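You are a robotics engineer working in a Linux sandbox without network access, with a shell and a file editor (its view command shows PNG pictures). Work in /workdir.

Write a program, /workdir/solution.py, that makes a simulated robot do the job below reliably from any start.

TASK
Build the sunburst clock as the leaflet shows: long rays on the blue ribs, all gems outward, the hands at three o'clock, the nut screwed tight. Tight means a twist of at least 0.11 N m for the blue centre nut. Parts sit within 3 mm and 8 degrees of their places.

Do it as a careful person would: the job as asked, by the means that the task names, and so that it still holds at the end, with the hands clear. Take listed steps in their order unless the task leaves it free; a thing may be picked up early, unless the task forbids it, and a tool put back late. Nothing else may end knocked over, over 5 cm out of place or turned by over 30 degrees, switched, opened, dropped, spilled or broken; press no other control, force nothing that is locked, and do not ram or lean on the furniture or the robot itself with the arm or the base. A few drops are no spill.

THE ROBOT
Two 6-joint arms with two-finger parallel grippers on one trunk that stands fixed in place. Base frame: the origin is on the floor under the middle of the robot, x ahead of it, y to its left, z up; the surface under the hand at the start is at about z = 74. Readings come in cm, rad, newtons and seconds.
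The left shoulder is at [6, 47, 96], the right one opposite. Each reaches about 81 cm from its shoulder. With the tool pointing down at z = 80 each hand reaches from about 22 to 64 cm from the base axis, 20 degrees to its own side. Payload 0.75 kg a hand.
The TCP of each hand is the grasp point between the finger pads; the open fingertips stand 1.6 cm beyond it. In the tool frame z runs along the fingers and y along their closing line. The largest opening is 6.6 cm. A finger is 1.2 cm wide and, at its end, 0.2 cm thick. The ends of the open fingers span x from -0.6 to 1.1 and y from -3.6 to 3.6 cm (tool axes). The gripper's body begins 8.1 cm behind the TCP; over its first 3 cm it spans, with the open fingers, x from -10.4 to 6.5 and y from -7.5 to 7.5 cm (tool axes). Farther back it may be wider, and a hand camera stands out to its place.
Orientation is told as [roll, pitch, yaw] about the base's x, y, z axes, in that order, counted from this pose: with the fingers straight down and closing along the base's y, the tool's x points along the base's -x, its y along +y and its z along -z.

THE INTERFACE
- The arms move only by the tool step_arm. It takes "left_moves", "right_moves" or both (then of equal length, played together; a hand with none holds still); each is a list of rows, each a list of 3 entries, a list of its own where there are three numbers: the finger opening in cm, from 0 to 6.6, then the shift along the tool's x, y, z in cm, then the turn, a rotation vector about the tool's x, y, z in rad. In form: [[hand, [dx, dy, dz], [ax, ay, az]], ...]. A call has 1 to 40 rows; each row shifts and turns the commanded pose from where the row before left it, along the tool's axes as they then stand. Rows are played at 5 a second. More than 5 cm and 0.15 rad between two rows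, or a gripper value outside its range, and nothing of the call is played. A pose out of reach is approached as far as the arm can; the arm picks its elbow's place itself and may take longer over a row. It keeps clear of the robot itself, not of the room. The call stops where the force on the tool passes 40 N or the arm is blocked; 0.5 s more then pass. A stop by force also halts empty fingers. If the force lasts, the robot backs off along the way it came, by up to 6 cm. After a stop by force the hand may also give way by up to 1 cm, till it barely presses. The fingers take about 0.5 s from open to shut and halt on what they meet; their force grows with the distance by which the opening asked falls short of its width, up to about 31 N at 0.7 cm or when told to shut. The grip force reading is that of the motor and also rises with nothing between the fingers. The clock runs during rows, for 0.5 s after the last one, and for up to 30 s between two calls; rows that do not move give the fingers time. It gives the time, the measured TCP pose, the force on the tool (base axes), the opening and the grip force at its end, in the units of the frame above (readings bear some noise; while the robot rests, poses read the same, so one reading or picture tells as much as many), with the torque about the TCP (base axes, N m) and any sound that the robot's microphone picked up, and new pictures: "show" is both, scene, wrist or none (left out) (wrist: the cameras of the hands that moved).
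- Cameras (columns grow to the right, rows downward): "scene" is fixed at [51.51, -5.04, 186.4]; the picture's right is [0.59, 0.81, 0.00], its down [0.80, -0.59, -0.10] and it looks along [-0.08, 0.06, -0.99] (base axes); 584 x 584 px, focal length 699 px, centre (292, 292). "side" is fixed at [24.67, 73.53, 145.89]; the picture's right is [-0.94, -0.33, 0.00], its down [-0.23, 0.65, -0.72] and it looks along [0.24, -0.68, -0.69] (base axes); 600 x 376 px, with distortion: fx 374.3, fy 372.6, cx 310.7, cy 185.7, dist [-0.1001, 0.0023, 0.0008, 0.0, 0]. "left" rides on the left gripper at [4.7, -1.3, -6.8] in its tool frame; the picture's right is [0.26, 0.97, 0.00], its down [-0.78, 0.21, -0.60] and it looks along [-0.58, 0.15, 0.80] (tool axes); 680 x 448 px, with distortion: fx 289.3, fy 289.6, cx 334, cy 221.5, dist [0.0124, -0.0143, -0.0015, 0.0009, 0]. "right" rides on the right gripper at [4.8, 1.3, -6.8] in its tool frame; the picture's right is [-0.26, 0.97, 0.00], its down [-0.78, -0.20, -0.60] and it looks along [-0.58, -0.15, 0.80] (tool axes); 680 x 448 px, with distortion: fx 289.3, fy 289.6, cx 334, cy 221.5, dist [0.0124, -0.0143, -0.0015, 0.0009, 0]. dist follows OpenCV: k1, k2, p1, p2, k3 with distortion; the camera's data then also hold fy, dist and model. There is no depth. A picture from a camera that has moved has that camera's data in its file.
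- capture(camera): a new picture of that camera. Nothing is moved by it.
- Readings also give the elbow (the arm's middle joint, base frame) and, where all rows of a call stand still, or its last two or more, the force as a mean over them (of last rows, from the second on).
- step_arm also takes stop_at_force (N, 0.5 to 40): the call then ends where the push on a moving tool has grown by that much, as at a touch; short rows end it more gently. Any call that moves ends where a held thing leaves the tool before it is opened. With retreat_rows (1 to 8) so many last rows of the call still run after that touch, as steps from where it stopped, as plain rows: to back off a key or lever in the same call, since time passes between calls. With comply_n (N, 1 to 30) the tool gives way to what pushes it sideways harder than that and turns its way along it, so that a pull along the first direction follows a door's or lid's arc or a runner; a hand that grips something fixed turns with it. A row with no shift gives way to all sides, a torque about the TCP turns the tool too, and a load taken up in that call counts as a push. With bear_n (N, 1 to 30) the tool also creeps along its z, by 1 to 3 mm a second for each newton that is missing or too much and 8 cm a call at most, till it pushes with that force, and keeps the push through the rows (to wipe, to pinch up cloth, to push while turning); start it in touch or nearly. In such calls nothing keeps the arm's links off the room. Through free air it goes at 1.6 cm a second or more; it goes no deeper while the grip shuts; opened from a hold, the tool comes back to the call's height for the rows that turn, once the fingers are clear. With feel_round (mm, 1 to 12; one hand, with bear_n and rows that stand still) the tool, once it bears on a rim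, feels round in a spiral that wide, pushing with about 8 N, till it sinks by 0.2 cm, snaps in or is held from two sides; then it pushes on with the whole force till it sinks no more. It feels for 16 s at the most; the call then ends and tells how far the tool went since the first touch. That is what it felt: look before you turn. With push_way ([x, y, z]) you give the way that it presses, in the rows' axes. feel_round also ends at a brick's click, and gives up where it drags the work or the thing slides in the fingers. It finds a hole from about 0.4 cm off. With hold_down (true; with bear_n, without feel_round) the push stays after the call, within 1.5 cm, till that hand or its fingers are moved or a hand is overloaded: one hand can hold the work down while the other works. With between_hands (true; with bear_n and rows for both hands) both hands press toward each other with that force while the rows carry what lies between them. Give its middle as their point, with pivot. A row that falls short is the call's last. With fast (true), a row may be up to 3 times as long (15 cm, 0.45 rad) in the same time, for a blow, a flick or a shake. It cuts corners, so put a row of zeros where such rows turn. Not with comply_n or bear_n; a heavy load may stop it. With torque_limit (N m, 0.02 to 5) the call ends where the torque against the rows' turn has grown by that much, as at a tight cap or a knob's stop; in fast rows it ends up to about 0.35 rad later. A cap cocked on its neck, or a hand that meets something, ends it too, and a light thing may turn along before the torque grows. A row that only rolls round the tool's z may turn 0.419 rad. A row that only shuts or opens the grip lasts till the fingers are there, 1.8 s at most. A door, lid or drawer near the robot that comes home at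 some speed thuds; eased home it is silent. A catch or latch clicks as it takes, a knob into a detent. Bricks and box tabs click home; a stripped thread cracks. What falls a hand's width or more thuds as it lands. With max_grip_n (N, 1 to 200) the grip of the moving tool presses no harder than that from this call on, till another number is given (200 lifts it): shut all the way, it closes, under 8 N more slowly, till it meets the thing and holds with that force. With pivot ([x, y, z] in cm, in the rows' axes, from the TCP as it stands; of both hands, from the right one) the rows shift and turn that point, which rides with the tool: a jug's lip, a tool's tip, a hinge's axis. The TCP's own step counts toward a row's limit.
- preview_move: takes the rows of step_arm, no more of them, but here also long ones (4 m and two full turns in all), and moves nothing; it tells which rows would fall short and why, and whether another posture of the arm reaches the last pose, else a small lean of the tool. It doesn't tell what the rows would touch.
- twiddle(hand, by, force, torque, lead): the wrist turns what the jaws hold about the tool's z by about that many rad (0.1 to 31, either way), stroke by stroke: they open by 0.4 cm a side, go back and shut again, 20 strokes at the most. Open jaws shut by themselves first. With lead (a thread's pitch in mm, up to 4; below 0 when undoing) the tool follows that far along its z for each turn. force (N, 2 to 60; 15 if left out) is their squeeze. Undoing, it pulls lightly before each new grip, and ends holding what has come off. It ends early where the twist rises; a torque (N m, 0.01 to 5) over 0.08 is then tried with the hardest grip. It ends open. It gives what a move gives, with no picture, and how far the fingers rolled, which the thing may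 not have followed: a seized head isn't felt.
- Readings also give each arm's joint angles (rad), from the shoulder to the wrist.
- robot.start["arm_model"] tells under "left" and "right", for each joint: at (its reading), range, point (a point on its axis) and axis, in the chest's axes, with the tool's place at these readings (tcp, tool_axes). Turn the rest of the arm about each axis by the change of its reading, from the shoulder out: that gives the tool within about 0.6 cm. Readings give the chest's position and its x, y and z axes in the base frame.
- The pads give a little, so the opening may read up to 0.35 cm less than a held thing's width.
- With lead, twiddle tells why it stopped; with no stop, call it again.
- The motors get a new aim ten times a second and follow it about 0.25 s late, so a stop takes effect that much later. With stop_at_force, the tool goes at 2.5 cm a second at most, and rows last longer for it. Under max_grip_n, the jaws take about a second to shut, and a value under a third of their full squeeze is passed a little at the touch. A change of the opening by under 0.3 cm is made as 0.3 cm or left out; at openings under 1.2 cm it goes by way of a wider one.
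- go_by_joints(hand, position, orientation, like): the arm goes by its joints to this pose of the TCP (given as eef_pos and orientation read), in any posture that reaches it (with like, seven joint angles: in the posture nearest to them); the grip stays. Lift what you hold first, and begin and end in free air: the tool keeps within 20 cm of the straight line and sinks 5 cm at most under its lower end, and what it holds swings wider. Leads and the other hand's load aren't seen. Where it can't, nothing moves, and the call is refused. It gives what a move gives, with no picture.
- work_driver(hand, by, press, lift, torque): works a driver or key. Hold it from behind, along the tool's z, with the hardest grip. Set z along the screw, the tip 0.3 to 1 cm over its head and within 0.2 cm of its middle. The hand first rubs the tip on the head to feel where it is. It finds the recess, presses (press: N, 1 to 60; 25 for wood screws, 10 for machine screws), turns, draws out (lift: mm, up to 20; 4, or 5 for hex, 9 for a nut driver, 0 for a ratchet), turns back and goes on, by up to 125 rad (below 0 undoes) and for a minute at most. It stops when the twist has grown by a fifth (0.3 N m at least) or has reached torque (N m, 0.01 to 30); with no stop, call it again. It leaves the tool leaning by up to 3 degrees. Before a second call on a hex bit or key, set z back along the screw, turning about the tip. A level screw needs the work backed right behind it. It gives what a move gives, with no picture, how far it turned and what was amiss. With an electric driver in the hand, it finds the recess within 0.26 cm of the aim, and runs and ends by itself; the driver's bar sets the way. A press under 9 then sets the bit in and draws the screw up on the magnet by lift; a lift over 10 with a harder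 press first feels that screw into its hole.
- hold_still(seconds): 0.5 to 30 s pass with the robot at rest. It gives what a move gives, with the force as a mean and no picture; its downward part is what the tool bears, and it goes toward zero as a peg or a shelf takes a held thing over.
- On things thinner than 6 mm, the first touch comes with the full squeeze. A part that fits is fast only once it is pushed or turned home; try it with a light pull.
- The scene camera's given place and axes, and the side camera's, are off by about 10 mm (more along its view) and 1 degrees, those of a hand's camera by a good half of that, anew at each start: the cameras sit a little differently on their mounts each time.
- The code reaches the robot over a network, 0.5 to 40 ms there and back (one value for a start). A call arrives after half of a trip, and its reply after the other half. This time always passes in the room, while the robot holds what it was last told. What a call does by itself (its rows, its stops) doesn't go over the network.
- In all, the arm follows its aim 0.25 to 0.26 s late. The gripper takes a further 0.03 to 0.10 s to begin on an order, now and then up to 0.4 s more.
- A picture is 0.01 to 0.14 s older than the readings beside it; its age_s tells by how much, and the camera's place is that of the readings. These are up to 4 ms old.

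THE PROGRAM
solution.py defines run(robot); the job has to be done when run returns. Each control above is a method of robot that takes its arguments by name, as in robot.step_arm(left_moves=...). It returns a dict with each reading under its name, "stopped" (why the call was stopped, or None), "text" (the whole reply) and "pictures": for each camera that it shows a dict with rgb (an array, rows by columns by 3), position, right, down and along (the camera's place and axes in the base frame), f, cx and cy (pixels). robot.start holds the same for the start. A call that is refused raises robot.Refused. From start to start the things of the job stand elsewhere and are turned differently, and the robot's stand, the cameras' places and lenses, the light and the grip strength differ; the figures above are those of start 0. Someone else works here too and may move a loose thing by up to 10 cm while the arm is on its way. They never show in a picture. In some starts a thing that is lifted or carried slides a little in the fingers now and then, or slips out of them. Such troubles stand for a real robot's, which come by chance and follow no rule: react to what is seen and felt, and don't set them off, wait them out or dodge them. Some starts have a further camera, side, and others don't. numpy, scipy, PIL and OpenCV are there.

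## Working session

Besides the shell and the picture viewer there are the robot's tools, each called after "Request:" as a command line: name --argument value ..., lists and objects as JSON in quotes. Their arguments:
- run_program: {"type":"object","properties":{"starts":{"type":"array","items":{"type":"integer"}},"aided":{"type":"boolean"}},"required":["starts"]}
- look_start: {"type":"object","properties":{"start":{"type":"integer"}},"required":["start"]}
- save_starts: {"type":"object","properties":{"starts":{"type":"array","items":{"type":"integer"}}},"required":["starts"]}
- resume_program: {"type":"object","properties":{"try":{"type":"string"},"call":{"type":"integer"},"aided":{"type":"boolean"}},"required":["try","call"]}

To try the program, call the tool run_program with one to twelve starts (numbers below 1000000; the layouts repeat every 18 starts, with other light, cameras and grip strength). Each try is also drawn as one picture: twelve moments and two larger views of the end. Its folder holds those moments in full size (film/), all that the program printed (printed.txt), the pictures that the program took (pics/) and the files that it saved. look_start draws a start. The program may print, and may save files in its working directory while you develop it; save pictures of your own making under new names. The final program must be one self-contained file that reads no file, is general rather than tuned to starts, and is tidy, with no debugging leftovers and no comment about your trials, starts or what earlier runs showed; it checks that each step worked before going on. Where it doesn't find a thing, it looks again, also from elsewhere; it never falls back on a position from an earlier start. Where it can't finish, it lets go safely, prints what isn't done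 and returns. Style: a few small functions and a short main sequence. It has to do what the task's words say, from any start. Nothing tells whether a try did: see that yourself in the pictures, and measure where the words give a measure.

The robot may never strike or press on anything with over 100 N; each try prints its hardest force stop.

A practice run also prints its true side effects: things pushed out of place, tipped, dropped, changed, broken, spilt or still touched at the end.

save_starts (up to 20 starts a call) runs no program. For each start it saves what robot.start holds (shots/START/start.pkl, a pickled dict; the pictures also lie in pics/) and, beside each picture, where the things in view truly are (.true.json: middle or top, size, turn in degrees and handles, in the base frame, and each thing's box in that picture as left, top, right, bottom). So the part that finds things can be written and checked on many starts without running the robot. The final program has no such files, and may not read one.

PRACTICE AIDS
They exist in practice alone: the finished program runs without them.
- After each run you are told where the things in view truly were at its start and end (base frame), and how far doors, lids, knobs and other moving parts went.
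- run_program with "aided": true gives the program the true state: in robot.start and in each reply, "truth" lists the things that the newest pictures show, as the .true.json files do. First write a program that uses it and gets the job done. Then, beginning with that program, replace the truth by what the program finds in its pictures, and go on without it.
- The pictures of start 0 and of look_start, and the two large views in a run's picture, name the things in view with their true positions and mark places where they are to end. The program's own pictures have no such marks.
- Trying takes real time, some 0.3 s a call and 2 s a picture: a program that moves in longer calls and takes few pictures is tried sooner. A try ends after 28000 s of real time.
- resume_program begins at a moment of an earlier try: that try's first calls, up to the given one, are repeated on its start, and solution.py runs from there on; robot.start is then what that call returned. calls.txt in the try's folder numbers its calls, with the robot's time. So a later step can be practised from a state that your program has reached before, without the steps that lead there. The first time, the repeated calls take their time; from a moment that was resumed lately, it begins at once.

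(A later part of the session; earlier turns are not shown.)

View /workdir/pics/m.png

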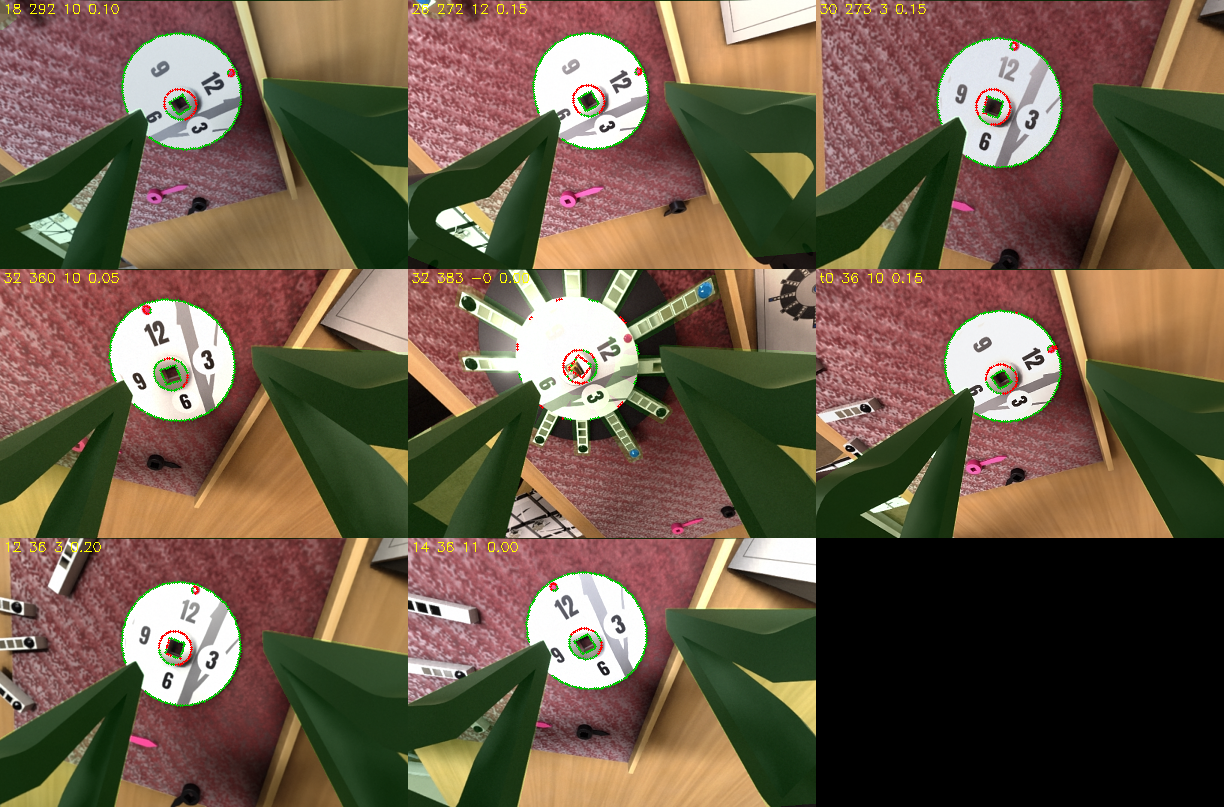

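```bash
cd /workdir; cat mk.sh; wc -l src/*; cat src/a_geom.py src/b_vision.py
```

```text
#!/bin/bash
cd /workdir/src; cat a_geom.py b_vision.py c_arm.py d_job.py > main.py
if [ "$1" = final ]; then cp main.py ../solution.py; else cat main.py z_shim.py $1 > ../solution.py; fi
python3 -c "import ast;ast.parse(open('/workdir/solution.py').read())"; wc -l main.py
   188 src/a_geom.py
   144 src/b_vision.py
   231 src/c_arm.py
   529 src/d_job.py
  1092 src/main.py
    96 src/z_shim.py
  2280 total
"""Builds the sunburst clock: long rays, short rays, dial, hour hand, minute hand, nut.

The scene camera tells roughly where things lie. Each hand's camera is calibrated on the bare
clock body, then measures every part before it is gripped, in the grip, and on its seat.
Units are cm and rad; a pose is a 4x4 matrix, a twist a shift and a rotation vector.
"""
from contextlib import suppress
from dataclasses import dataclass, replace
from functools import cache
from itertools import count, product

import cv2
import numpy as np
from numpy.linalg import inv, norm
from scipy.optimize import least_squares, linear_sum_assignment
from scipy.spatial.transform import Rotation

random = np.random.default_rng(0)


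class Mishap(Exception):
    """A step did not work; it is worth looking again and trying anew."""


class Stuck(Exception):
    """The job cannot go on."""


# ---------------------------------------------------------------- poses

def pose(*values):
    """The pose of a twist, given as an array (or a stack of them) or as its first numbers."""
    t = np.array(values[0] if np.ndim(values[0]) else (values + (0,) * 6)[:6], float)
    m = np.tile(np.eye(4), t.shape[:-1] + (1, 1))
    m[..., :3, :3] = Rotation.from_rotvec(t[..., 3:]).as_matrix()
    m[..., :3, 3] = t[..., :3]
    return m


def twist(m):
    return np.concatenate([m[..., :3, 3], Rotation.from_matrix(m[..., :3, :3]).as_rotvec()], -1)


def turn(x=0.0, y=0.0, z=0.0):
    return pose(0, 0, 0, x, y, z)


def spins(angles):
    return pose(np.outer(angles, (0, 0, 0, 0, 0, 1)))


def raised(m, height):
    return pose(0, 0, height) @ m


def levelled(m, z):
    return pose(*m[:2, 3], z, 0, 0, np.arctan2(m[1, 0], m[0, 0]))


def apart(a, b):
    return norm(a[..., :3, 3] - b[..., :3, 3], axis=-1)


def apply(m, points):
    return points @ np.swapaxes(m[..., :3, :3], -1, -2) + m[..., None, :3, 3]


# ---------------------------------------------------------------- what things look like
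# A shape is a convex point set and the mix of red, green and blue in which it outshines what
# borders on it (None: it only hides; ANY: it just differs). Later shapes cover earlier ones.

PALE, GREY, BRIGHT = (-1, 1, 1), (-1.5, 1.5, 0), (0, 0, 1)
DARK, BLUE, PINK = (-1, 0, 0), (-1, 0, 1), (0.3, -1.3, 1)
GLOSSY_BLACK, MIRROR, ANY = (-1.8, 1.2, 0.2), (-0.8, 0, 0), (0, 0, 0)


def box(xs, ys, zs):
    return np.array(list(product(xs, ys, zs)), float)


def square(width, *zs):
    return box((-width / 2, width / 2), (-width / 2, width / 2), zs)


def rings(*radii_and_heights, sides=24, x=0.0):
    angles = np.arange(sides) * 2 * np.pi / sides
    return np.array([[x + r * np.cos(a), r * np.sin(a), z]
                     for r, z in radii_and_heights for a in angles])


def placed(shapes, frame):
    return [(apply(frame, points), colour) for points, colour in shapes]


def corners(shapes):
    return np.vstack([points for points, _ in shapes])


def bar_shapes(length, width, height):
    ends, sides = (-length / 2, length / 2), (-width / 2, width / 2)
    return [(box(ends, sides, (-height / 2, height / 2)), None), (box(ends, sides, [height / 2]), PALE)]


def ray_shapes(length, tiles, gem_colour):
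    starts = np.linspace(2.56 - length / 2, length / 2 - 2.43, tiles)
    return [*bar_shapes(length, 1.3, 1.16),
            *[(box((x, x + 0.9), (-0.45, 0.45), [0.63]), MIRROR) for x in starts],
            (rings((0.59, 0.63), (0.3, 0.92), sides=12, x=length / 2 - 0.72), gem_colour)]


def hand_shapes(length, hole, colour):
    faces = (0.05, 0.3)
    pointer = np.vstack([box([1], (-0.3, 0.3), faces), box([length - 1.2], (-0.46, 0.46), faces),
                         box([length], [0], faces)])
    return [(pointer, colour), (rings((1.1, 0), (1.1, 0.9)), colour), (square(hole, 0.9), ANY)]


def finger_shapes(opening):
    """The two fingers in the tool frame; only their tapered ends are known well."""
    def cut(z):
        along = (1.6 - z) / 3.1
        return box((-0.16 - 1.075 * along, 0.83 + 0.628 * along),
                   opening / 2 + np.array([0.007 + 0.291 * along, 0.167 + 1.34 * along]), [z])
    return [(np.vstack([cut(low), cut(high)]) * [1, side, 1], colour)
            for low, high, colour in ((1.6, -1.5, DARK), (-1.4, -5.5, None)) for side in (-1, 1)]


RIB = np.vstack([box((5.0, 8.6), (-0.246, 0.246), (0, 0.56)), box((5.21, 8.39), (-0.03, 0.03), [0.78])])
CLOCK = [(rings((10.46, 0), (10.46, -0.5), sides=48), GREY),
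         *[(apply(turn(z=hour * np.pi / 6), RIB), BRIGHT if hour % 3 else BLUE) for hour in range(12)],
         (np.vstack([square(1.4, 0, 2.5), rings((0.3, 5.4), sides=8)]), None)]
MAT, TABLE = -2.1, -3.1   # heights in the clock's frame
BOARD = box((-15.8, 16), (-43, 43), [MAT])
RIM_AND_LEAFLET = [box((16 + step, 40), (-60, 60), [MAT + 0.6 + 1.7 * max(step - 2, 0)]) for step in range(15)]


@dataclass(eq=False)
class Kind:
    """A kind of part. Its frame has x toward the gem, the 12 or the pointer, and z up."""
    name: str
    shapes: list
    width: float              # between the fingers
    floor: float              # height that the fingertips have to stay above
    headings: tuple           # ways that the hand may face when it grips
    seats: list               # where it ends, in the clock's frame
    entry: float              # height over its seat at which it first meets the rib or the post
    offsets: tuple = (0.0,)   # places along x where it may be gripped
    rolls: tuple = (0.0,)     # how it may be rolled when it is met or seated, for some more reach
    upright: "Kind" = None    # what it is when it has not fallen over
    righting: tuple = (0.0, 0.0)   # the turn with which it is put down so that it comes upright

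    def __post_init__(self):
        self.upright = self.upright or self
        self.bottom = corners(self.shapes)[:, 2].min()


@dataclass(eq=False)
class Part:
    kind: Kind
    pose: np.ndarray

    @property
    def shapes(self):
        return placed(self.kind.shapes, self.pose)


def ray_kind(name, length, tiles, gem_colour, hours):
    seats = [turn(z=hour * np.pi / 6) @ pose(4.2 + length / 2, 0, 0.58) for hour in hours]
    return Kind(name, ray_shapes(length, tiles, gem_colour), 1.3, -0.58, (0, np.pi), seats, 0.8,
                offsets=(-2.5, -1.5, -0.5, 0.5), rolls=(0, 0.1, -0.1))


ANY_WAY = tuple(np.radians(np.arange(0, 360, 15)))
ALONG_POINTER = tuple(a for a in ANY_WAY if abs(np.cos(a)) > 0.7)
LONG = ray_kind("long ray", 9.8, 5, BLUE, (0, 3, 6, 9))
SHORT = ray_kind("short ray", 7.3, 3, DARK, (1, 2, 4, 5, 7, 8, 10, 11))
DIAL = Kind("dial", [(rings((6, 0), (6, 0.4)), PALE), (rings((0.3, 0.45), (0.15, 0.65), sides=8, x=5.5), PINK),
                     (rings((1.55, 1.5)), MIRROR), (square(1.5, 1.5), ANY)], 3.1, 0.5, ANY_WAY, [pose(0, 0, 1.2)], 4.2)
HOUR = Kind("hour hand", hand_shapes(3.6, 1.1, GLOSSY_BLACK), 2.2, 0, ALONG_POINTER,
            [pose(0, 0, 2.7, 0, 0, -np.pi / 2)], 2.7)
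MINUTE = Kind("minute hand", hand_shapes(5.4, 0.8, PINK), 2.2, 0, ALONG_POINTER, [pose(0, 0, 3.6)], 1.8)
NUT = Kind("nut", [(rings((1.2, 0), (1.2, 1.6), (0.55, 2.2), sides=12), BLUE)], 2.35, 0, ANY_WAY[1::2],
           [pose(0, 0, 5.0)], 0.3)   # its seat is where its thread starts
RAYS, ORDER = (LONG, SHORT), (LONG, SHORT, DIAL, HOUR, MINUTE, NUT)
FALLEN = {ray: replace(ray, shapes=bar_shapes(np.ptp(corners(ray.shapes)[:, 0]), 1.22, 1.3), width=1.2, floor=-0.3,
                       offsets=(0.0,), righting=(-0.95, 0)) for ray in RAYS}   # on its side, the gem toward -y


# ---------------------------------------------------------------- seeing

def camera_place(picture):
    axes = np.array([picture["right"], picture["down"], picture["along"]]).T
    return pose(*picture["position"], *Rotation.from_matrix(axes).as_rotvec())


def fill(canvas, spots, value):
    hull = cv2.convexHull(np.clip(spots * 16, -1e5, 1e5).round().astype(np.int32))
    cv2.fillConvexPoly(canvas, hull, value, shift=4)


class View:
    """An undistorted picture and its camera's place. A fourth layer marks the usable pixels."""

    def __init__(self, picture, place):
        self.place, self.f, self.centre = place, picture["f"], np.array([picture["cx"], picture["cy"]])
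        lens = np.array([[self.f, 0, picture["cx"]], [0, picture.get("fy", self.f), picture["cy"]], [0, 0, 1]])
        ideal = lens.copy()
        ideal[1, 1] = self.f
        image = np.dstack([picture["rgb"], np.ones(picture["rgb"].shape[:2])]).astype(np.float32)
        self.image = cv2.undistort(image, lens, np.array(picture.get("dist", np.zeros(5))), None, ideal)

    def project(self, points):
        seen = apply(inv(self.place), points)
        return seen[..., :2] / np.maximum(seen[..., 2:], 0.3) * self.f + self.centre

    def hide(self, shapes, frame):
        mask = np.zeros(self.image.shape[:2], np.uint8)
        for points, _ in shapes:
            fill(mask, self.project(apply(frame, points)), 1)
        self.image[cv2.dilate(mask, np.ones((5, 5))) > 0, 3] = 0
        return self

    def from_above(self, xs, ys, z):
        """The picture as it falls on a level plane; rows follow y and columns x."""
        grid = np.stack(np.broadcast_arrays(xs[None], ys[:, None], z), -1)
        return pixels(self.image, self.project(grid))


def pixels(image, spots):
    return cv2.remap(image, spots.astype(np.float32), None, cv2.INTER_LINEAR)


class Outline:
    """Spots along the visible edges of some shapes in one view, and how they move with a twist."""

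    def __init__(self, view, shapes, frame, spacing):
        layers, found = np.full(view.image.shape[:2], -1, np.float32), []
        for layer, (points, colour) in enumerate(shapes):
            spots = view.project(apply(frame, points))
            fill(layers, spots, layer)
            loop = cv2.convexHull(spots.astype(np.float32), returnPoints=False)[:, 0]
            loop = np.r_[loop, loop[0]]
            sides = np.diff(spots[loop], axis=0)
            run = np.r_[0, np.cumsum(norm(sides, axis=1))]
            if colour:
                at = np.linspace(0, run[-1], 2 * int(np.clip(run[-1] / spacing, 8, 150)) + 1)[1::2]
                found.append(np.c_[np.array([np.interp(at, run, axis) for axis in points[loop].T]).T,
                                   sides[np.searchsorted(run, at) - 1, ::-1] * [1, -1],
                                   np.tile([*colour, layer], (len(at), 1))])
        points, normals, colours, layer = np.split(np.vstack(found), [3, 5, 8], axis=1)
        normals = normals / (norm(normals, axis=1, keepdims=True) + 1e-9)
        spots = view.project(apply(frame, points))
        near = spots + np.multiply.outer([-1.5, 1.5, 3], normals)
        keep = ((pixels(layers, near) <= layer.T) & (pixels(view.image, near)[..., 3] > 0.9)).all(0)
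        keep[0] |= not keep.any()
        self.view, self.spots, self.normals = view, spots[keep], normals[keep]
        self.colours = colours[keep].astype(np.float32)
        self.unsigned, self.certain = ~self.colours.any(1), norm(self.colours, axis=1) >= 1
        self.flow = (view.project(apply(frame @ pose(1e-4 * np.eye(6)), points[keep])) - self.spots) / 1e-4
        self.across = (self.flow * self.normals).sum(-1).T

    def contrast(self, moves, blur):
        """The step in colour across each spot, after each of some moves in the picture."""
        image = cv2.blur(self.view.image, (2 * blur + 1,) * 2)
        inner, outer = (pixels(image, moves + (self.spots + side * (blur + 0.5) * self.normals)) for side in (-1, 1))
        change = (inner - outer)[..., :3]
        steps = np.einsum("mnc,nc->mn", change, self.colours)
        steps[:, self.unsigned] = norm(change[:, self.unsigned], axis=-1) / 2
        return steps * (inner[..., 3] * outer[..., 3]) ** 2

    def on_edge(self):
        before, here, after = self.contrast(np.multiply.outer([-2.5, 0, 2.5], self.normals), 1)
        return (here > 12) & (here > before) & (here > after)


@dataclass
class Fit:
    pose: np.ndarray
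    support: float            # share of the outline that lies on an edge of the right colour
    score: float
    information: np.ndarray   # inverse covariance of the pose's twist


def fit(views, shapes, guess, sigma, reach):
    """Moves a guessed pose, uncertain by the twist sigma or reach pixels, till the outlines match."""
    sigma, best = np.array(sigma), np.zeros((1, 6))
    for scale in np.geomspace(reach, 0.15, int(3 * np.log(reach / 0.15))):
        outlines = [Outline(view, shapes, guess @ pose(best[0]), 4 + scale) for view in views]
        across = np.vstack([o.across for o in outlines])
        spread = inv(6 * across.T @ across / len(across) / scale ** 2 + np.diag(2 / sigma ** 2))
        size = 600 if scale > 1 else 200
        trials = np.vstack([best, best[random.integers(len(best), size=size)]
                            + random.normal(size=(size, 6)) @ np.linalg.cholesky(spread).T])
        scores = -2 * ((trials / sigma) ** 2).sum(1)
        for o in outlines:
            steps = o.contrast(np.tensordot(trials - best[0], o.flow, 1), max(1, round(scale / 2)))
            scores += np.arcsinh(np.maximum(steps, -10) / 20).sum(1) * (1 + scale / 4)
        best = trials[np.argsort(-scores)[:20 if scale > 1 else 5]]
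    on_edge, certain = np.hstack([(o.on_edge(), o.certain) for o in outlines])
    return Fit(guess @ pose(best[0]), on_edge[certain].sum() / max(certain.sum(), 20), scores.max() - 0.4 * certain.sum(),
               across[on_edge].T @ across[on_edge] / 1.5 ** 2)


def stencil(group, cell, size):
    """How much of each cell some convex point sets cover, seen from above."""
    mask = np.zeros((8 * size + 4,) * 2, np.float32)
    for points in group:
        fill(mask, 4 * (points[:, :2] / cell + size) + 1.5, 1)
    return cv2.resize(mask, None, fx=0.25, fy=0.25, interpolation=cv2.INTER_AREA)


def search(view, shapes, centre, half, cell=0.25, turns=np.radians(np.arange(0, 360, 5))):
    """Level poses round centre at which the shapes match the picture, as (score, pose), best first."""
    size = int(norm(corners(shapes)[:, :2], axis=1).max() / cell) + 1
    xs, ys = (centre[i] + np.arange(-half[i] / cell - size, half[i] / cell + size) * cell for i in (0, 1))
    scores, total, frames = 0, 0, spins(turns)
    for colour in {colour for _, colour in shapes} - {None, ANY}:
        group = [points for points, c in shapes if c == colour]
        plan = view.from_above(xs, ys, centre[2] + np.vstack(group)[:, 2].mean())
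        slope = np.gradient(cv2.GaussianBlur(plan[..., :3] @ np.float32(colour), (0, 0), 0.7))
        slope = slope / (np.hypot(*slope) + 8) * cv2.erode(plan[..., 3], None)
        inflow = -np.gradient(slope[0], axis=0) - np.gradient(slope[1], axis=1)
        weight = sum(cv2.arcLength(cv2.convexHull(np.float32(p[:, :2] / cell)), True) for p in group) ** 0.5
        masks = [stencil([apply(frame, points) for points in group], cell, size) for frame in frames]
        scores += np.array([cv2.matchTemplate(inflow, mask, cv2.TM_CCORR) for mask in masks]) / weight
        total += weight
    top = scores.max(0)
    peaks = sorted(np.argwhere(top == cv2.dilate(top, np.ones((5, 5)))), key=lambda peak: -top[tuple(peak)])
    return [(top[j, i] / total, pose(xs[i + size], ys[j + size], centre[2], 0, 0, turns[scores[:, j, i].argmax()]))
            for j, i in peaks[:100]]
```

```bash
cd /workdir; cat src/c_arm.py
```

```text
# ---------------------------------------------------------------- moving

DOWN = turn(y=np.pi)
REACH = 60.1   # of the wrist from the shoulder, just short of a straight elbow
BEND = 2.15    # the most that the wrist bends
OPEN = 6.6
BODY = box(np.linspace(-10.4, 6.5, 9), np.linspace(-7.5, 7.5, 8), [-8.1])
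LEAD = np.array([[-0.002, -0.024, 0, 0, 0, 0], [0.002, 0.004, 0, 0, 0, 0]])   # to overcome friction, either way


class Arm:
    """One arm. Its readings are off by a fixed angle at each joint, which calibration finds."""

    def __init__(self, robot, side):
        model = robot.start["arm_model"][side]
        shoulder, elbow, wrist = np.array(model["point"])[[1, 3, 5]]
        self.links = norm([elbow - shoulder, wrist - elbow, model["tcp"] - wrist], axis=1)
        self.shoulder = shoulder + robot.start["chest position"]
        self.home = pose(20, 68 * np.sign(shoulder[1]), 105) @ DOWN
        self.robot, self.side, self.opening = robot, side, OPEN
        self.read(robot.start)
        self.aim, self.lead, self.offsets = self.joints, np.zeros(6), np.zeros(6)
        self.mount = inv(self.tool) @ camera_place(robot.start["pictures"][side])

    def forward(self, q):
        upper, fore = (Rotation.from_euler("ZY", np.stack([q[..., 0], slope], -1))
                       for slope in (q[..., 1], q[..., 1] + q[..., 2]))
        hand = fore * Rotation.from_euler("ZYZ", q[..., 3:])
        tcp = sum(link.apply([0, 0, length]) for link, length in zip((upper, fore, hand), self.links))
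        return pose(np.concatenate([self.shoulder + tcp, hand.as_rotvec()], -1))

    def wrist(self, tool):
        return tool[..., :3, 3] - self.links[2] * tool[..., :3, 2] - self.shoulder

    def inverse(self, tool, reach=REACH):
        """Joint angles for a tool pose, or for the nearest one at that height which is in reach."""
        x, y, z = self.wrist(tool).T
        span = np.minimum(norm([x, y, z], axis=0), reach)
        first, second = (np.arccos(np.minimum((a * a + span ** 2 - b * b) / (2 * a * span), 1))
                         for a, b in (self.links[:2], self.links[1::-1]))
        swing, slope = np.arctan2(y, x), np.arccos(z / span)
        fore = Rotation.from_euler("ZY", np.stack([swing, slope + second], -1))
        hand = (fore.inv() * Rotation.from_matrix(tool[..., :3, :3])).as_euler("ZYZ")
        return np.concatenate([np.stack([swing, slope - first, first + second], -1), hand], -1)

    def strain(self, tools, lift):
        """How awkward tool poses are, and those up to lift above them; far over 20 is impossible."""
        q = self.inverse(tools) - self.offsets
        span = np.maximum(*(norm(self.wrist(raised(tools, h)), axis=-1) for h in (0, lift)))
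        from_trunk = norm((self.wrist(tools) + self.shoulder)[..., :2], axis=-1)
        over = np.maximum([span - 59.5, 28 - from_trunk, abs(q[..., 5]) - 2.85, q[..., 4] - 2.05, 0.3 - q[..., 4]], 0).sum(0)
        return 20 * (1 + tools[..., 2, 2]) + 0.5 * np.maximum(span - 57, 0) + 200 * over

    def read(self, reply):
        angles = Rotation.from_euler("xyz", reply[self.side + "_orientation"]).as_rotvec()
        self.joints = self.inverse(pose(*reply[self.side + "_eef_pos"], *angles) @ DOWN, np.inf)
        self.reply, self.width = reply, reply[self.side + "_opening"]

    @property
    def tool(self):
        return self.forward(self.joints + self.offsets)

    @property
    def aimed(self):
        return self.forward(self.aim + self.offsets)

    def line(self, start, goal, step):
        """Joint angles along a straight line, the wrist rolling the way round that its range allows."""
        first, last = self.forward(np.array([start, goal]) * [1, 1, 1, 1, 1, 0])
        way = twist(inv(first) @ last)
        for n in count(int(norm(way[:3]) / step) + 2):
            path = self.inverse(first @ pose(np.linspace(0 * way, way, n)))
            path[:, 5] += np.linspace(start[5], goal[5], n)
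            path[0], path[-1] = start, goal
            path[1:, 4] = np.minimum(path[1:, 4], BEND)
            if norm(self.steps(path)[:, 3:], axis=1).max() < 0.135:
                return path

    def steps(self, path):
        tools = self.forward(np.array(path))
        return twist(inv(tools[:-1]) @ tools[1:])

    def move(self, *tools, opening=None, step=4.0, wait=1, **options):
        """Goes through tool poses, then waits some rows."""
        orders = [self.aim + self.lead]
        for tool in tools:
            for joints in self.line(self.aim, self.inverse(tool) - self.offsets, step)[1:]:
                lead = np.clip(self.lead + 6 * (joints - self.aim), *LEAD)
                orders += [self.aim + lead] * bool(norm(lead - self.lead) > 0.01) + [joints + lead]
                self.aim, self.lead = joints, lead
        self.opening = self.opening if opening is None else opening
        rows = [[self.opening, s[:3], s[3:]] for s in self.steps(orders + orders[-1:] * wait).round(7).tolist()]
        for i in range(0, len(rows), 40):
            self.read(self.robot.step_arm(**{self.side + "_moves": rows[i:i + 40]}, **options))
            if self.reply["stopped"] or "out of reach" in self.reply["text"]:
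                self.rebase()
                raise Mishap(self.reply["stopped"] or "a pose is out of reach")

    def rebase(self):
        self.aim, self.lead = self.joints, np.zeros(6)

    @property
    def lag(self):
        """The twist by which the aim lies beyond the tool."""
        return twist(inv(self.tool) @ self.aimed)

    @property
    def torque(self):
        """The torque against the tool's clockwise turn."""
        return -self.tool[:3, 2] @ self.reply[self.side + "_ft_torque"]

    def glide(self, tool):
        """Goes slowly to a pose nearby, allowing for the lag. Returns the new lag."""
        self.move(tool @ pose(self.lag), step=1.0)
        return self.lag

    def grip(self, opening):
        self.move(opening=opening, wait=3)

    def take(self, tool):
        for height in (0.7, 0):
            self.glide(raised(tool, height))
        self.grip(0)

    def picture(self):
        return self.robot.capture(camera=self.side)["pictures"][self.side]

    def view(self, picture, joints):
        tool = self.forward(joints + self.offsets)
        return View(picture, tool @ self.mount).hide(finger_shapes(self.width + 0.05), tool)

    def look(self):
        return self.view(self.picture(), self.joints)


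def gripper_points(opening):
    """Points on the fingers, the camera and the gripper's body, in the tool frame."""
    fingers = [np.linspace(points[:4], points[4:], 4).reshape(-1, 3) for points, _ in finger_shapes(opening)]
    return np.vstack([*fingers, box(np.linspace(2.5, 7.5, 4), np.linspace(-3.5, 3.5, 5), [-5.5]), BODY])


class Terrain:
    """The height of some solids, each grown sideways by a margin, at each place round the clock."""
    CELL = 0.25

    def __init__(self, clock, solids, margin=0.25):
        self.corner = clock[:2, 3] - (40, 80)
        self.heights = np.full((640, 320), clock[2, 3] + TABLE, np.float32)
        for points in sorted(solids, key=lambda p: p[:, 2].max()):
            fill(self.heights, (points[:, :2] - self.corner) / self.CELL, points[:, 2].max())
        self.heights = cv2.dilate(self.heights, np.ones((2 * round(margin / self.CELL) + 1,) * 2))

    def under(self, points):
        i, j = np.clip(((points[..., :2] - self.corner) / self.CELL).round().astype(int), 0, (319, 639)).T
        return self.heights[j, i].T

    def depth(self, frames, points):
        """How far the deepest of the points would stick in something, for each frame."""
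        spots = apply(frames, points)
        return (self.under(spots) - spots[..., 2]).max(-1)


# ---------------------------------------------------------------- calibrating

CLOCK_VIEWS = ((-2.4, 0.45, 0.0), (-1.6, 0.3, 0.7), (-0.8, 0.55, -0.3), (0.0, 0.2, 0.0),
               (0.8, 0.55, 0.3), (1.6, 0.3, -0.7), (2.4, 0.45, 0.0))   # roll, lean, lean's bearing
MOUNT_SIGMA = np.array([0.5, 0.5, 0.5, 0.008, 0.008, 0.008])
OFFSET_SIGMA = np.array([0.03, 0.012, 0.012, 0.06, 0.06, 0.06])


def clock_views(arm, clock):
    ahead = np.arctan2(*(clock[:2, 3] - arm.shoulder[:2])[::-1])
    return [pose(*clock[:3, 3], 0, 0, ahead + bearing) @ turn(y=-lean) @ turn(z=roll - bearing) @ DOWN @ pose(4, 0, -14)
            for roll, lean, bearing in CLOCK_VIEWS]


def sighting(view, found):
    """A fitted pose in the camera's frame, and the matrix that scales its errors to unit size."""
    covariance = inv(found.information + np.eye(6)) + np.diag([0.03] * 3 + [0.002] * 3) ** 2
    return inv(view.place) @ found.pose, inv(np.linalg.cholesky(covariance))


def sight_fingers(arm, pictures):
    """Finds the tool frame from the hand's camera; in the mean picture only the fingers stay sharp."""
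    view = View({**pictures[0], "rgb": np.mean([p["rgb"] for p in pictures], 0)}, arm.mount)
    found = fit([view], finger_shapes(arm.width), np.eye(4), MOUNT_SIGMA, 40)
    if found.support < 0.4:
        raise Stuck(f"the {arm.side} camera does not show the fingers")
    return sighting(view, found)


def adjust(arms, clock, fingers, sightings):
    """Sets the arms' offsets and mounts so that all sightings agree. Returns the clock's pose."""
    mounts = {arm: inv(fingers[arm][0]) for arm in arms}

    def errors(x):
        seen = []
        for arm, values in zip(arms, x[4:].reshape(-1, 12)):
            arm.offsets, arm.mount = values[:6], pose(values[6:]) @ mounts[arm]
            joints, poses, scales = map(np.array, zip(*sightings[arm]))
            cameras = arm.forward(joints + arm.offsets) @ arm.mount
            off = twist(inv(cameras @ poses) @ clock @ pose(*x[:3], 0, 0, x[3]))
            seen += [*np.einsum("nij,nj->ni", scales, off), fingers[arm][1] @ values[6:], arm.offsets / OFFSET_SIGMA]
        return np.r_[np.ravel(seen), x[:4] / (3, 3, 0.25, 0.05)]

    x = np.zeros(4 + 12 * len(arms))
    for loss in ("soft_l1", "cauchy"):
        x = least_squares(errors, x, loss=loss, f_scale=2, x_scale="jac", max_nfev=30).x
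    errors(x)
    return clock @ pose(*x[:3], 0, 0, x[3])


def calibrate(arms, clock, shots):
    """shots: for each arm, (joint angles, picture) pairs that show the bare clock. Returns its pose."""
    fingers = {arm: sight_fingers(arm, [picture for _, picture in shots[arm]]) for arm in arms}
    for arm in arms:
        arm.mount = inv(fingers[arm][0])
    for sigma, reach in (((3, 3, 2, 0.08, 0.08, 0.08), 50), ((0.5, 0.5, 0.5, 0.02, 0.02, 0.02), 8)):
        sightings = {arm: [] for arm in arms}
        for arm in arms:
            for joints, picture in shots[arm]:
                view = arm.view(picture, joints)
                found = fit([view], CLOCK, clock, sigma, reach)
                if found.support > 0.55:
                    sightings[arm].append((joints, *sighting(view, found)))
            if len(sightings[arm]) < (2 if reach > 10 else 5):
                raise Stuck(f"the {arm.side} camera does not show the clock well enough")
        clock = adjust(arms, clock, fingers, sightings)
    return clock
```

```bash
cd /workdir; cat src/d_job.py | head -330
```

```text
# ---------------------------------------------------------------- keeping track of the parts

GEM_SEEN = 10
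FLIPS = spins([0, np.pi])


def gem_showing(view, ray, at):
    """How clearly a view shows a ray's gem where a pose has it."""
    return fit([view], ray.shapes[-1:], at, (0.25, 0.08, 0.1, 0.01, 0.01, 0.01), 4).score


class Bench:
    """What is known of the clock and its parts. Built parts have their poses in the clock's frame."""

    def __init__(self, clock):
        self.clock, self.loose, self.built = clock, [], []
        self.mistaken = []   # parts that were not what and where they seemed to be

    @property
    def shapes(self):
        return CLOCK + [shape for part in self.built for shape in part.shapes]

    def terrain(self, without=None, margin=0.25):
        fixed = [BOARD, *RIM_AND_LEAFLET, *(points for points, _ in self.shapes)]
        loose = [points for part in self.loose if part is not without for points, _ in part.shapes]
        return Terrain(self.clock, [apply(self.clock, points) for points in fixed] + loose, margin)

    def free_seats(self, kind):
        return [seat for seat in kind.seats if not any(part.pose is seat for part in self.built)]

    def missing(self):
        return [kind for kind in ORDER for _ in self.free_seats(kind)]

    def accept(self, part):
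        """Counts a loose part as built if it lies on a free seat. A nut there may be on its thread."""
        limits = (1.1, 1.1, 1.8, 1, 1, np.inf) if part.kind is NUT else (0.3, 0.3, 0.4, 0.2, 0.1, 0.15)
        for seat in self.free_seats(part.kind.upright):
            if part.kind in ORDER and (abs(twist(inv(self.clock @ seat) @ part.pose)) < limits).all():
                self.loose.remove(part)
                self.built.append(Part(part.kind, seat))
        return part not in self.loose

    def bare_rays(self):
        """The built rays, as long as the dial does not cover them."""
        return [part for part in self.built if DIAL in self.missing()]

    def blank(self, view):
        """Takes the built rays out of a view, lest they pass for loose ones."""
        for part in self.bare_rays():
            view.hide([(corners(part.kind.shapes) * (1.05, 1.3, 1), None)], self.clock @ part.pose)
        return view

    def check_rays(self, view):
        """Forgets built rays that a view does not show on their seats."""
        for part in self.bare_rays():
            if fit([view], part.kind.shapes, self.clock @ part.pose, (0.15, 0.15, 0.1, 0.01, 0.01, 0.02), 2).support < 0.35:
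                self.built.remove(part)

    def find_parts(self, views):
        """Takes the best matches that do not lie on one another as the loose parts."""
        matches, wanted, self.loose = [], self.missing(), []
        for view, look in product(map(self.blank, views), [k for k in (*ORDER, *FALLEN.values()) if k.upright in wanted]):
            kind = look.upright
            centre = apply(self.clock, np.array([[-3.5, 0, MAT - kind.bottom]]))[0]
            weight = (1.15 if kind is LONG else 1) * (1 if look is kind else 0.5)
            for score, at in search(view, look.shapes, centre, (18.5, 52)):
                doubts = sum(p.kind.upright is kind and apart(p.pose, at) < 2.5 for p in self.mistaken)
                matches.append((score * weight * 0.75 ** doubts, Part(kind, at)))
        ground, taken = self.terrain(), []
        for _, part in sorted(matches, key=lambda match: -match[0]):
            inner = apply(part.pose, corners(part.kind.shapes) * (0.7, 0.7, 1))
            if part.kind in wanted and np.mean(Terrain(self.clock, taken).under(inner) > self.clock[2, 3] + MAT) < 0.4:
                wanted.remove(part.kind)
                taken.append(corners(part.shapes))
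                self.loose.append(Part(part.kind, levelled(part.pose, np.median(ground.under(inner)) - part.kind.bottom)))

    def recognise(self, part, view):
        """Looks for a part round its supposed place, on whatever it may lie there."""
        below = self.terrain(part).under(corners(part.shapes))
        floors = {round(z, 1) for z in (part.pose[2, 3] + part.kind.bottom, *np.quantile(below, (0.2, 0.8), method="nearest"))}

        def best_match(kind):
            return max((search(view, kind.shapes, (*part.pose[:2, 3], floor - kind.bottom), (3, 3), 0.2)[0]
                        for floor in floors), key=lambda match: match[0])[1]

        if part.kind.upright not in RAYS:
            return self.measure(Part(part.kind, best_match(part.kind)), [view])
        fits = [(self.measure(Part(ray, at), [view]), ray) for ray in RAYS if self.free_seats(ray)
                for look in (ray, FALLEN[ray]) for at in best_match(look) @ FLIPS]
        found, part.kind = max(fits, key=lambda f: f[0].score + 3 * max(gem_showing(view, f[1], f[0].pose), GEM_SEEN))
        return found

    def measure(self, part, views):
        """A part's pose in some views; that it lies flat on the mat or the table is the likelier."""
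        kind = part.kind
        rest = Terrain(self.clock, [apply(self.clock, BOARD)]).under(part.pose[:3, 3]) - kind.bottom
        flat = fit(views, kind.shapes, levelled(part.pose, rest), (0.3, 0.3, 0.1, 0.01, 0.01, 0.1), 6)
        free = fit(views, kind.shapes, part.pose, (0.5, 0.5, 0.6, 0.15, 0.25, 0.1), 12)
        return free if free.score > 1.08 * flat.score + 3 and free.pose[2, 3] > rest - 0.6 else flat

    def locate(self, part, views):
        """Sets a part's pose from the views of a hand's camera."""
        found = self.recognise(part, views[0]) if len(views) == 1 else self.measure(part, views)
        if found.support < (0.4 if part.kind is part.kind.upright else 0.5):
            self.mistaken.append(part)
            raise Mishap(f"the {part.kind.name} is not where it was")
        part.pose = found.pose
        self.loose = [p for p in self.loose if p is part or apart(p.pose, part.pose) > 1]

    def follow_clock(self, view):
        """The clock body stands loose, so it is measured again before each part goes on."""
        found = fit([view], self.shapes, self.clock, (0.2, 0.2, 0.1, 0.003, 0.003, 0.015), 8)
        if found.support > 0.5:
            self.clock = levelled(found.pose, self.clock[2, 3])

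    def free_spots(self, part):
        """Poses on the mat where a part can be put down with room round it."""
        kind, tipped = part.kind, turn(*part.kind.righting)
        points = apply(tipped, corners(kind.shapes))
        low, high = points.min(0) - (1.5, 3, 0), points.max(0) + (1.5, 3, 0)
        room = box(np.linspace(low[0], high[0], 14), np.linspace(low[1], high[1], 9), [low[2] + 0.3])
        spots = pose(np.array([[x, y, MAT - low[2], 0, 0, heading] for x, y, heading in
                               product(np.arange(-13, 9, 2.5), np.arange(-39, 40, 3), ANY_WAY[::2])]))
        spots = self.clock @ spots[(abs(apply(spots, points)[..., :2]) < BOARD.max(0)[:2] - 1.5).all((1, 2))]
        return spots[self.terrain(part).depth(spots, room) < 0] @ tipped


# ---------------------------------------------------------------- choosing grips

TILTS = np.radians([0, 6, -6, 12, -12, 19, -19, 26, -26, 33, -33])
PAD = pose(0.33, 0, 1.25)   # the middle of the fingertips' faces, in the tool frame
HOVER = 1.8                 # height over a part, or over its seat's entry, for the last look
RELAY_COST = 5              # of putting a part down for another grip or the other hand
IMPOSSIBLE = 40


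@cache
def grips(kind):
    """Tool poses in a part's frame, with the fingertips just above its floor, and a cost for each."""
    poses, costs = [], []
    for heading, offset, tilt in product(kind.headings, kind.offsets, TILTS):
        height = kind.floor + 0.2 + 0.35 * np.cos(tilt) + 0.5 * abs(np.sin(tilt))
        poses.append(pose(offset, 0, height, 0, 0, heading) @ turn(y=tilt) @ DOWN @ inv(PAD) @ pose(0.25 * (kind is NUT)))
        costs.append(0.3 * abs(offset + 1.5) + 20 * abs(tilt) * (kind is NUT))
    return np.array(poses), np.array(costs)


def rolled(kind, at):
    return at @ np.array([turn(x=roll) for roll in kind.rolls])


def hold_costs(arms, tools, lift, terrain, points):
    """What it costs each arm to take some tool poses, given in an array of any shape."""
    flat = tools.reshape(-1, 4, 4)
    clash = 15 * np.maximum(terrain.depth(flat, points), 0)
    return np.array([arm.strain(flat, lift) + clash for arm in arms]).reshape(len(arms), *tools.shape[:-2])


def grip_costs(arms, kind, at, lift, terrain):
    """What it costs to hold a part at a pose: by arm, grip and roll."""
    poses, own = grips(kind)
    costs = hold_costs(arms, rolled(kind, at) @ poses[:, None], lift, terrain, gripper_points(kind.width + 1.3))
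    return costs + own[:, None] / 2 + 20 * np.abs(kind.rolls)


def pick_costs(arms, bench, part):
    return grip_costs(arms, part.kind, part.pose, HOVER, bench.terrain(part))


def seat_costs(arms, bench, kind, seat, part=None):
    places = bench.clock @ seat @ spins((-0.6, 0.6) if kind is NUT else [0])
    return np.max([grip_costs(arms, kind, at, kind.entry + HOVER, bench.terrain(part)) for at in places], 0)


def choose(arms, bench, parts, active):
    """The next of some like parts and its seat, paired so that few parts have to change hands."""
    kind = parts[0].kind.upright
    seats = bench.free_seats(kind)
    for part in parts:
        if part.kind is not kind or apart(part.pose, bench.clock) < 12:
            return part, min(seats, key=lambda seat: apart(bench.clock @ seat, part.pose))
    picks = np.array([pick_costs(arms, bench, part).min(-1) for part in parts])[:, None]
    puts = np.array([seat_costs(arms, bench, kind, seat).min(-1) for seat in seats])[None]
    costs = np.minimum((picks + puts).min(-1), picks.min(-1) + puts.min((-2, -1))[..., None] + RELAY_COST)
    swap = [100 * (arm is not active) for arm in arms]
    i, j = min(zip(*linear_sum_assignment(costs.min(-1))),
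               key=lambda pair: costs[pair].min() + swap[costs[pair].argmin()])
    return parts[i], seats[j]


@dataclass
class Route:
    arm: Arm
    tool: np.ndarray   # its pose at the part, in the part's frame
    grip: np.ndarray   # the same once the fingers have shut
    spot: np.ndarray   # where the part is put down on the way, or None
    cost: float


def route(arms, bench, part, seat):
    """The cheapest way to move a part to its seat, or to a spot from which it can go there."""
    kind, (poses, own), spot = part.kind, grips(part.kind), None
    pick, put = pick_costs(arms, bench, part), seat_costs(arms, bench, kind.upright, seat, part).min(-1)
    costs = pick.min(-1) + put if kind is kind.upright else np.inf
    if np.min(costs) > pick.min() + put.min() + RELAY_COST:
        spots = random.permutation(bench.free_spots(part))[:400]
        there = hold_costs(arms, spots[:, None] @ poses, HOVER, bench.terrain(part), BODY[abs(BODY[:, 1]) > 7]) + own / 2
        first, second = pick.min(-1)[:, None] + there, (put[:, None] + there if kind is kind.upright else 0 * there)
        totals = first.min((0, 2)) + second.min((0, 2)) + 0.03 * apart(spots, bench.clock)
        if totals.min() + RELAY_COST / 2 < np.min(costs):
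            costs, spot = first[:, totals.argmin()], spots[totals.argmin()]
    side, grip = np.unravel_index(costs.argmin(), costs.shape)
    roll = turn(x=kind.rolls[pick[side, grip].argmin()])
    return Route(arms[side], roll @ poses[grip], poses[grip], spot, costs.min())


def stroke(arm, axis, grip):
    """The longest run of turns, clockwise about an upright axis, that an arm can make with a grip."""
    turns = spins(np.radians(np.arange(360, -360, -15)))
    runs = np.split(turns, np.flatnonzero(arm.strain(axis @ turns @ grip, 1) > 8))
    return max((run[1:20] for run in runs), key=len)


# ---------------------------------------------------------------- handling

SEATED = 0.3   # a part that stays less than this above its seat is home
THREAD = 0.5   # how far the nut goes down on its thread
TIGHT = 0.18   # N m as the wrist reads it, which is up to 0.05 more than the nut gets


def lower(arm, tool, entry):
    """Works a held part down to a tool pose, circling where it catches. Returns the height left."""
    lag = pose(np.mean([arm.glide(raised(tool, entry + above)) for above in (1.0, 0.4)], 0))
    height, aim, stalls = entry + 0.4, entry + 0.3, 0
    while height > SEATED and stalls < 4:
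        radius, goal = 0.15 + 0.07 * stalls, max(height - 0.8, -0.4)
        angles = random.uniform(0, 2 * np.pi) + np.linspace(0, 2 * np.pi, 7)
        circle = [pose(radius * np.cos(a), radius * np.sin(a), h) for a, h in zip(angles, np.linspace(aim, goal, 7))]
        arm.move(*(np.array([*circle, pose(0, 0, goal)]) @ tool @ lag))
        before, height = height, (arm.tool - tool)[2, 3]
        stalled = height > before - 0.2
        aim, stalls = (height + 0.1, stalls + 1) if stalled else (goal, 0)
    return height


def screw(arm, axis, turns):
    """Makes a stroke with the gripped nut, step by step and pushing lightly. Tells whether it came tight."""
    push, grip = pose(*(arm.aimed - arm.tool)[:3, 3]), inv(axis @ turns[0]) @ arm.tool
    for tool in raised(push, -0.3) @ axis @ turns[1:] @ grip:
        arm.move(tool)
        if arm.torque > TIGHT:
            return True
    return False


class Job:
    def __init__(self, robot):
        self.robot, self.arms = robot, [Arm(robot, "left"), Arm(robot, "right")]
        self.bench, self.scene_shift = Bench(pose(46, 0, 74 - TABLE)), np.eye(4)
        self.active = None    # the arm that is over the table
        self.held = None      # the part in its hand, posed in the tool frame
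        self.pending = None   # a part that was put down on the way, and its seat
        self.tight = False

    def scene(self):
        self.use(None)
        picture = self.robot.capture(camera="scene")["pictures"]["scene"]
        return View(picture, self.scene_shift @ camera_place(picture))

    def start(self):
        """Finds the clock body and calibrates both arms and the scene camera on it."""
        for arm in self.arms:
            arm.move(raised(arm.aimed, 5), arm.home)
        view = self.scene()
        guess = search(view, CLOCK, self.bench.clock[:3, 3], (25, 35), turns=np.radians(np.arange(-45, 45, 3)))[0][1]
        seen = fit([view], CLOCK, guess, (0.5, 0.5, 2, 0.005, 0.005, 0.05), 4)
        if seen.support < 0.5:
            raise Stuck("the clock body is not to be seen")
        self.bench.clock, shots = guess, {arm: [] for arm in self.arms}
        for arm in self.arms:
            for tool in clock_views(arm, guess):
                self.travel(arm, tool, margin=3)
                shots[arm].append((arm.joints, arm.picture()))
        self.bench.clock = calibrate(self.arms, guess, shots)
        self.scene_shift = self.bench.clock @ inv(seen.pose)
        view.place = self.scene_shift @ view.place
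        self.bench.find_parts([view])

    def survey(self, closely=False):
        """Finds the loose parts anew: with the scene camera, or with the hands' cameras."""
        views = [self.scene()]
        self.bench.check_rays(views[0])
        for y in (-42, -26, -10, 6, 22, 38) * closely:
            arm = self.arms[y < 0]
            self.travel(arm, self.bench.clock @ pose(-8, y + 2, 17) @ turn(y=-0.45) @ DOWN, opening=OPEN)
            views.append(arm.look())
        self.bench.find_parts(views[closely:])
        self.pending = None

    def use(self, arm):
        """Only one arm is over the table at a time."""
        if self.active not in (None, arm):
            self.travel(self.active, self.active.home)
        self.active = arm

    def travel(self, arm, tool, margin=2.0, drop=0.0, opening=None):
        """Goes up, across and down to a tool pose, no higher than it takes to clear everything."""
        self.use(arm)
        points = np.vstack([gripper_points(max(arm.opening, opening or 0)), *([corners(self.held.shapes)] if self.held else [])])
        level = max(arm.aimed[2, 3], tool[2, 3] + drop)
        ends = np.array([raised(m, level - m[2, 3]) for m in (arm.aimed, tool)])
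        path = arm.forward(arm.line(*arm.inverse(ends), 0.7))
        up, over = raised(ends, max(self.bench.terrain(margin=1.5).depth(path, points).max() + margin, 0))
        stops = [up] * 2 * (apart(up, arm.aimed) > 0.3).item() + [over] * 2 * (apart(over, tool) > 0.3).item()
        arm.move(*stops, tool, opening=opening, wait=2)
        if apart(arm.tool, arm.aimed) > 1.5:
            arm.rebase()

    def find(self, part, seat):
        """Looks at a part from above till it is well in the picture. Returns the views."""
        for _ in range(3):
            way, supposed = route(self.arms, self.bench, part, seat), replace(part)
            above = part.pose @ way.tool
            above[:3, 3] = part.pose[:3, 3] - above[:3, :3] @ (-2.3, -3 * np.sign(way.arm.mount[1, 3]), 9.5)
            self.travel(way.arm, above, opening=OPEN)
            view = self.bench.blank(way.arm.look())
            self.bench.locate(part, [view])
            if part.kind is supposed.kind.upright and apart(part.pose, supposed.pose) < 1.8:
                break
        if part.kind in RAYS and gem_showing(view, part.kind, part.pose) < GEM_SEEN:
```

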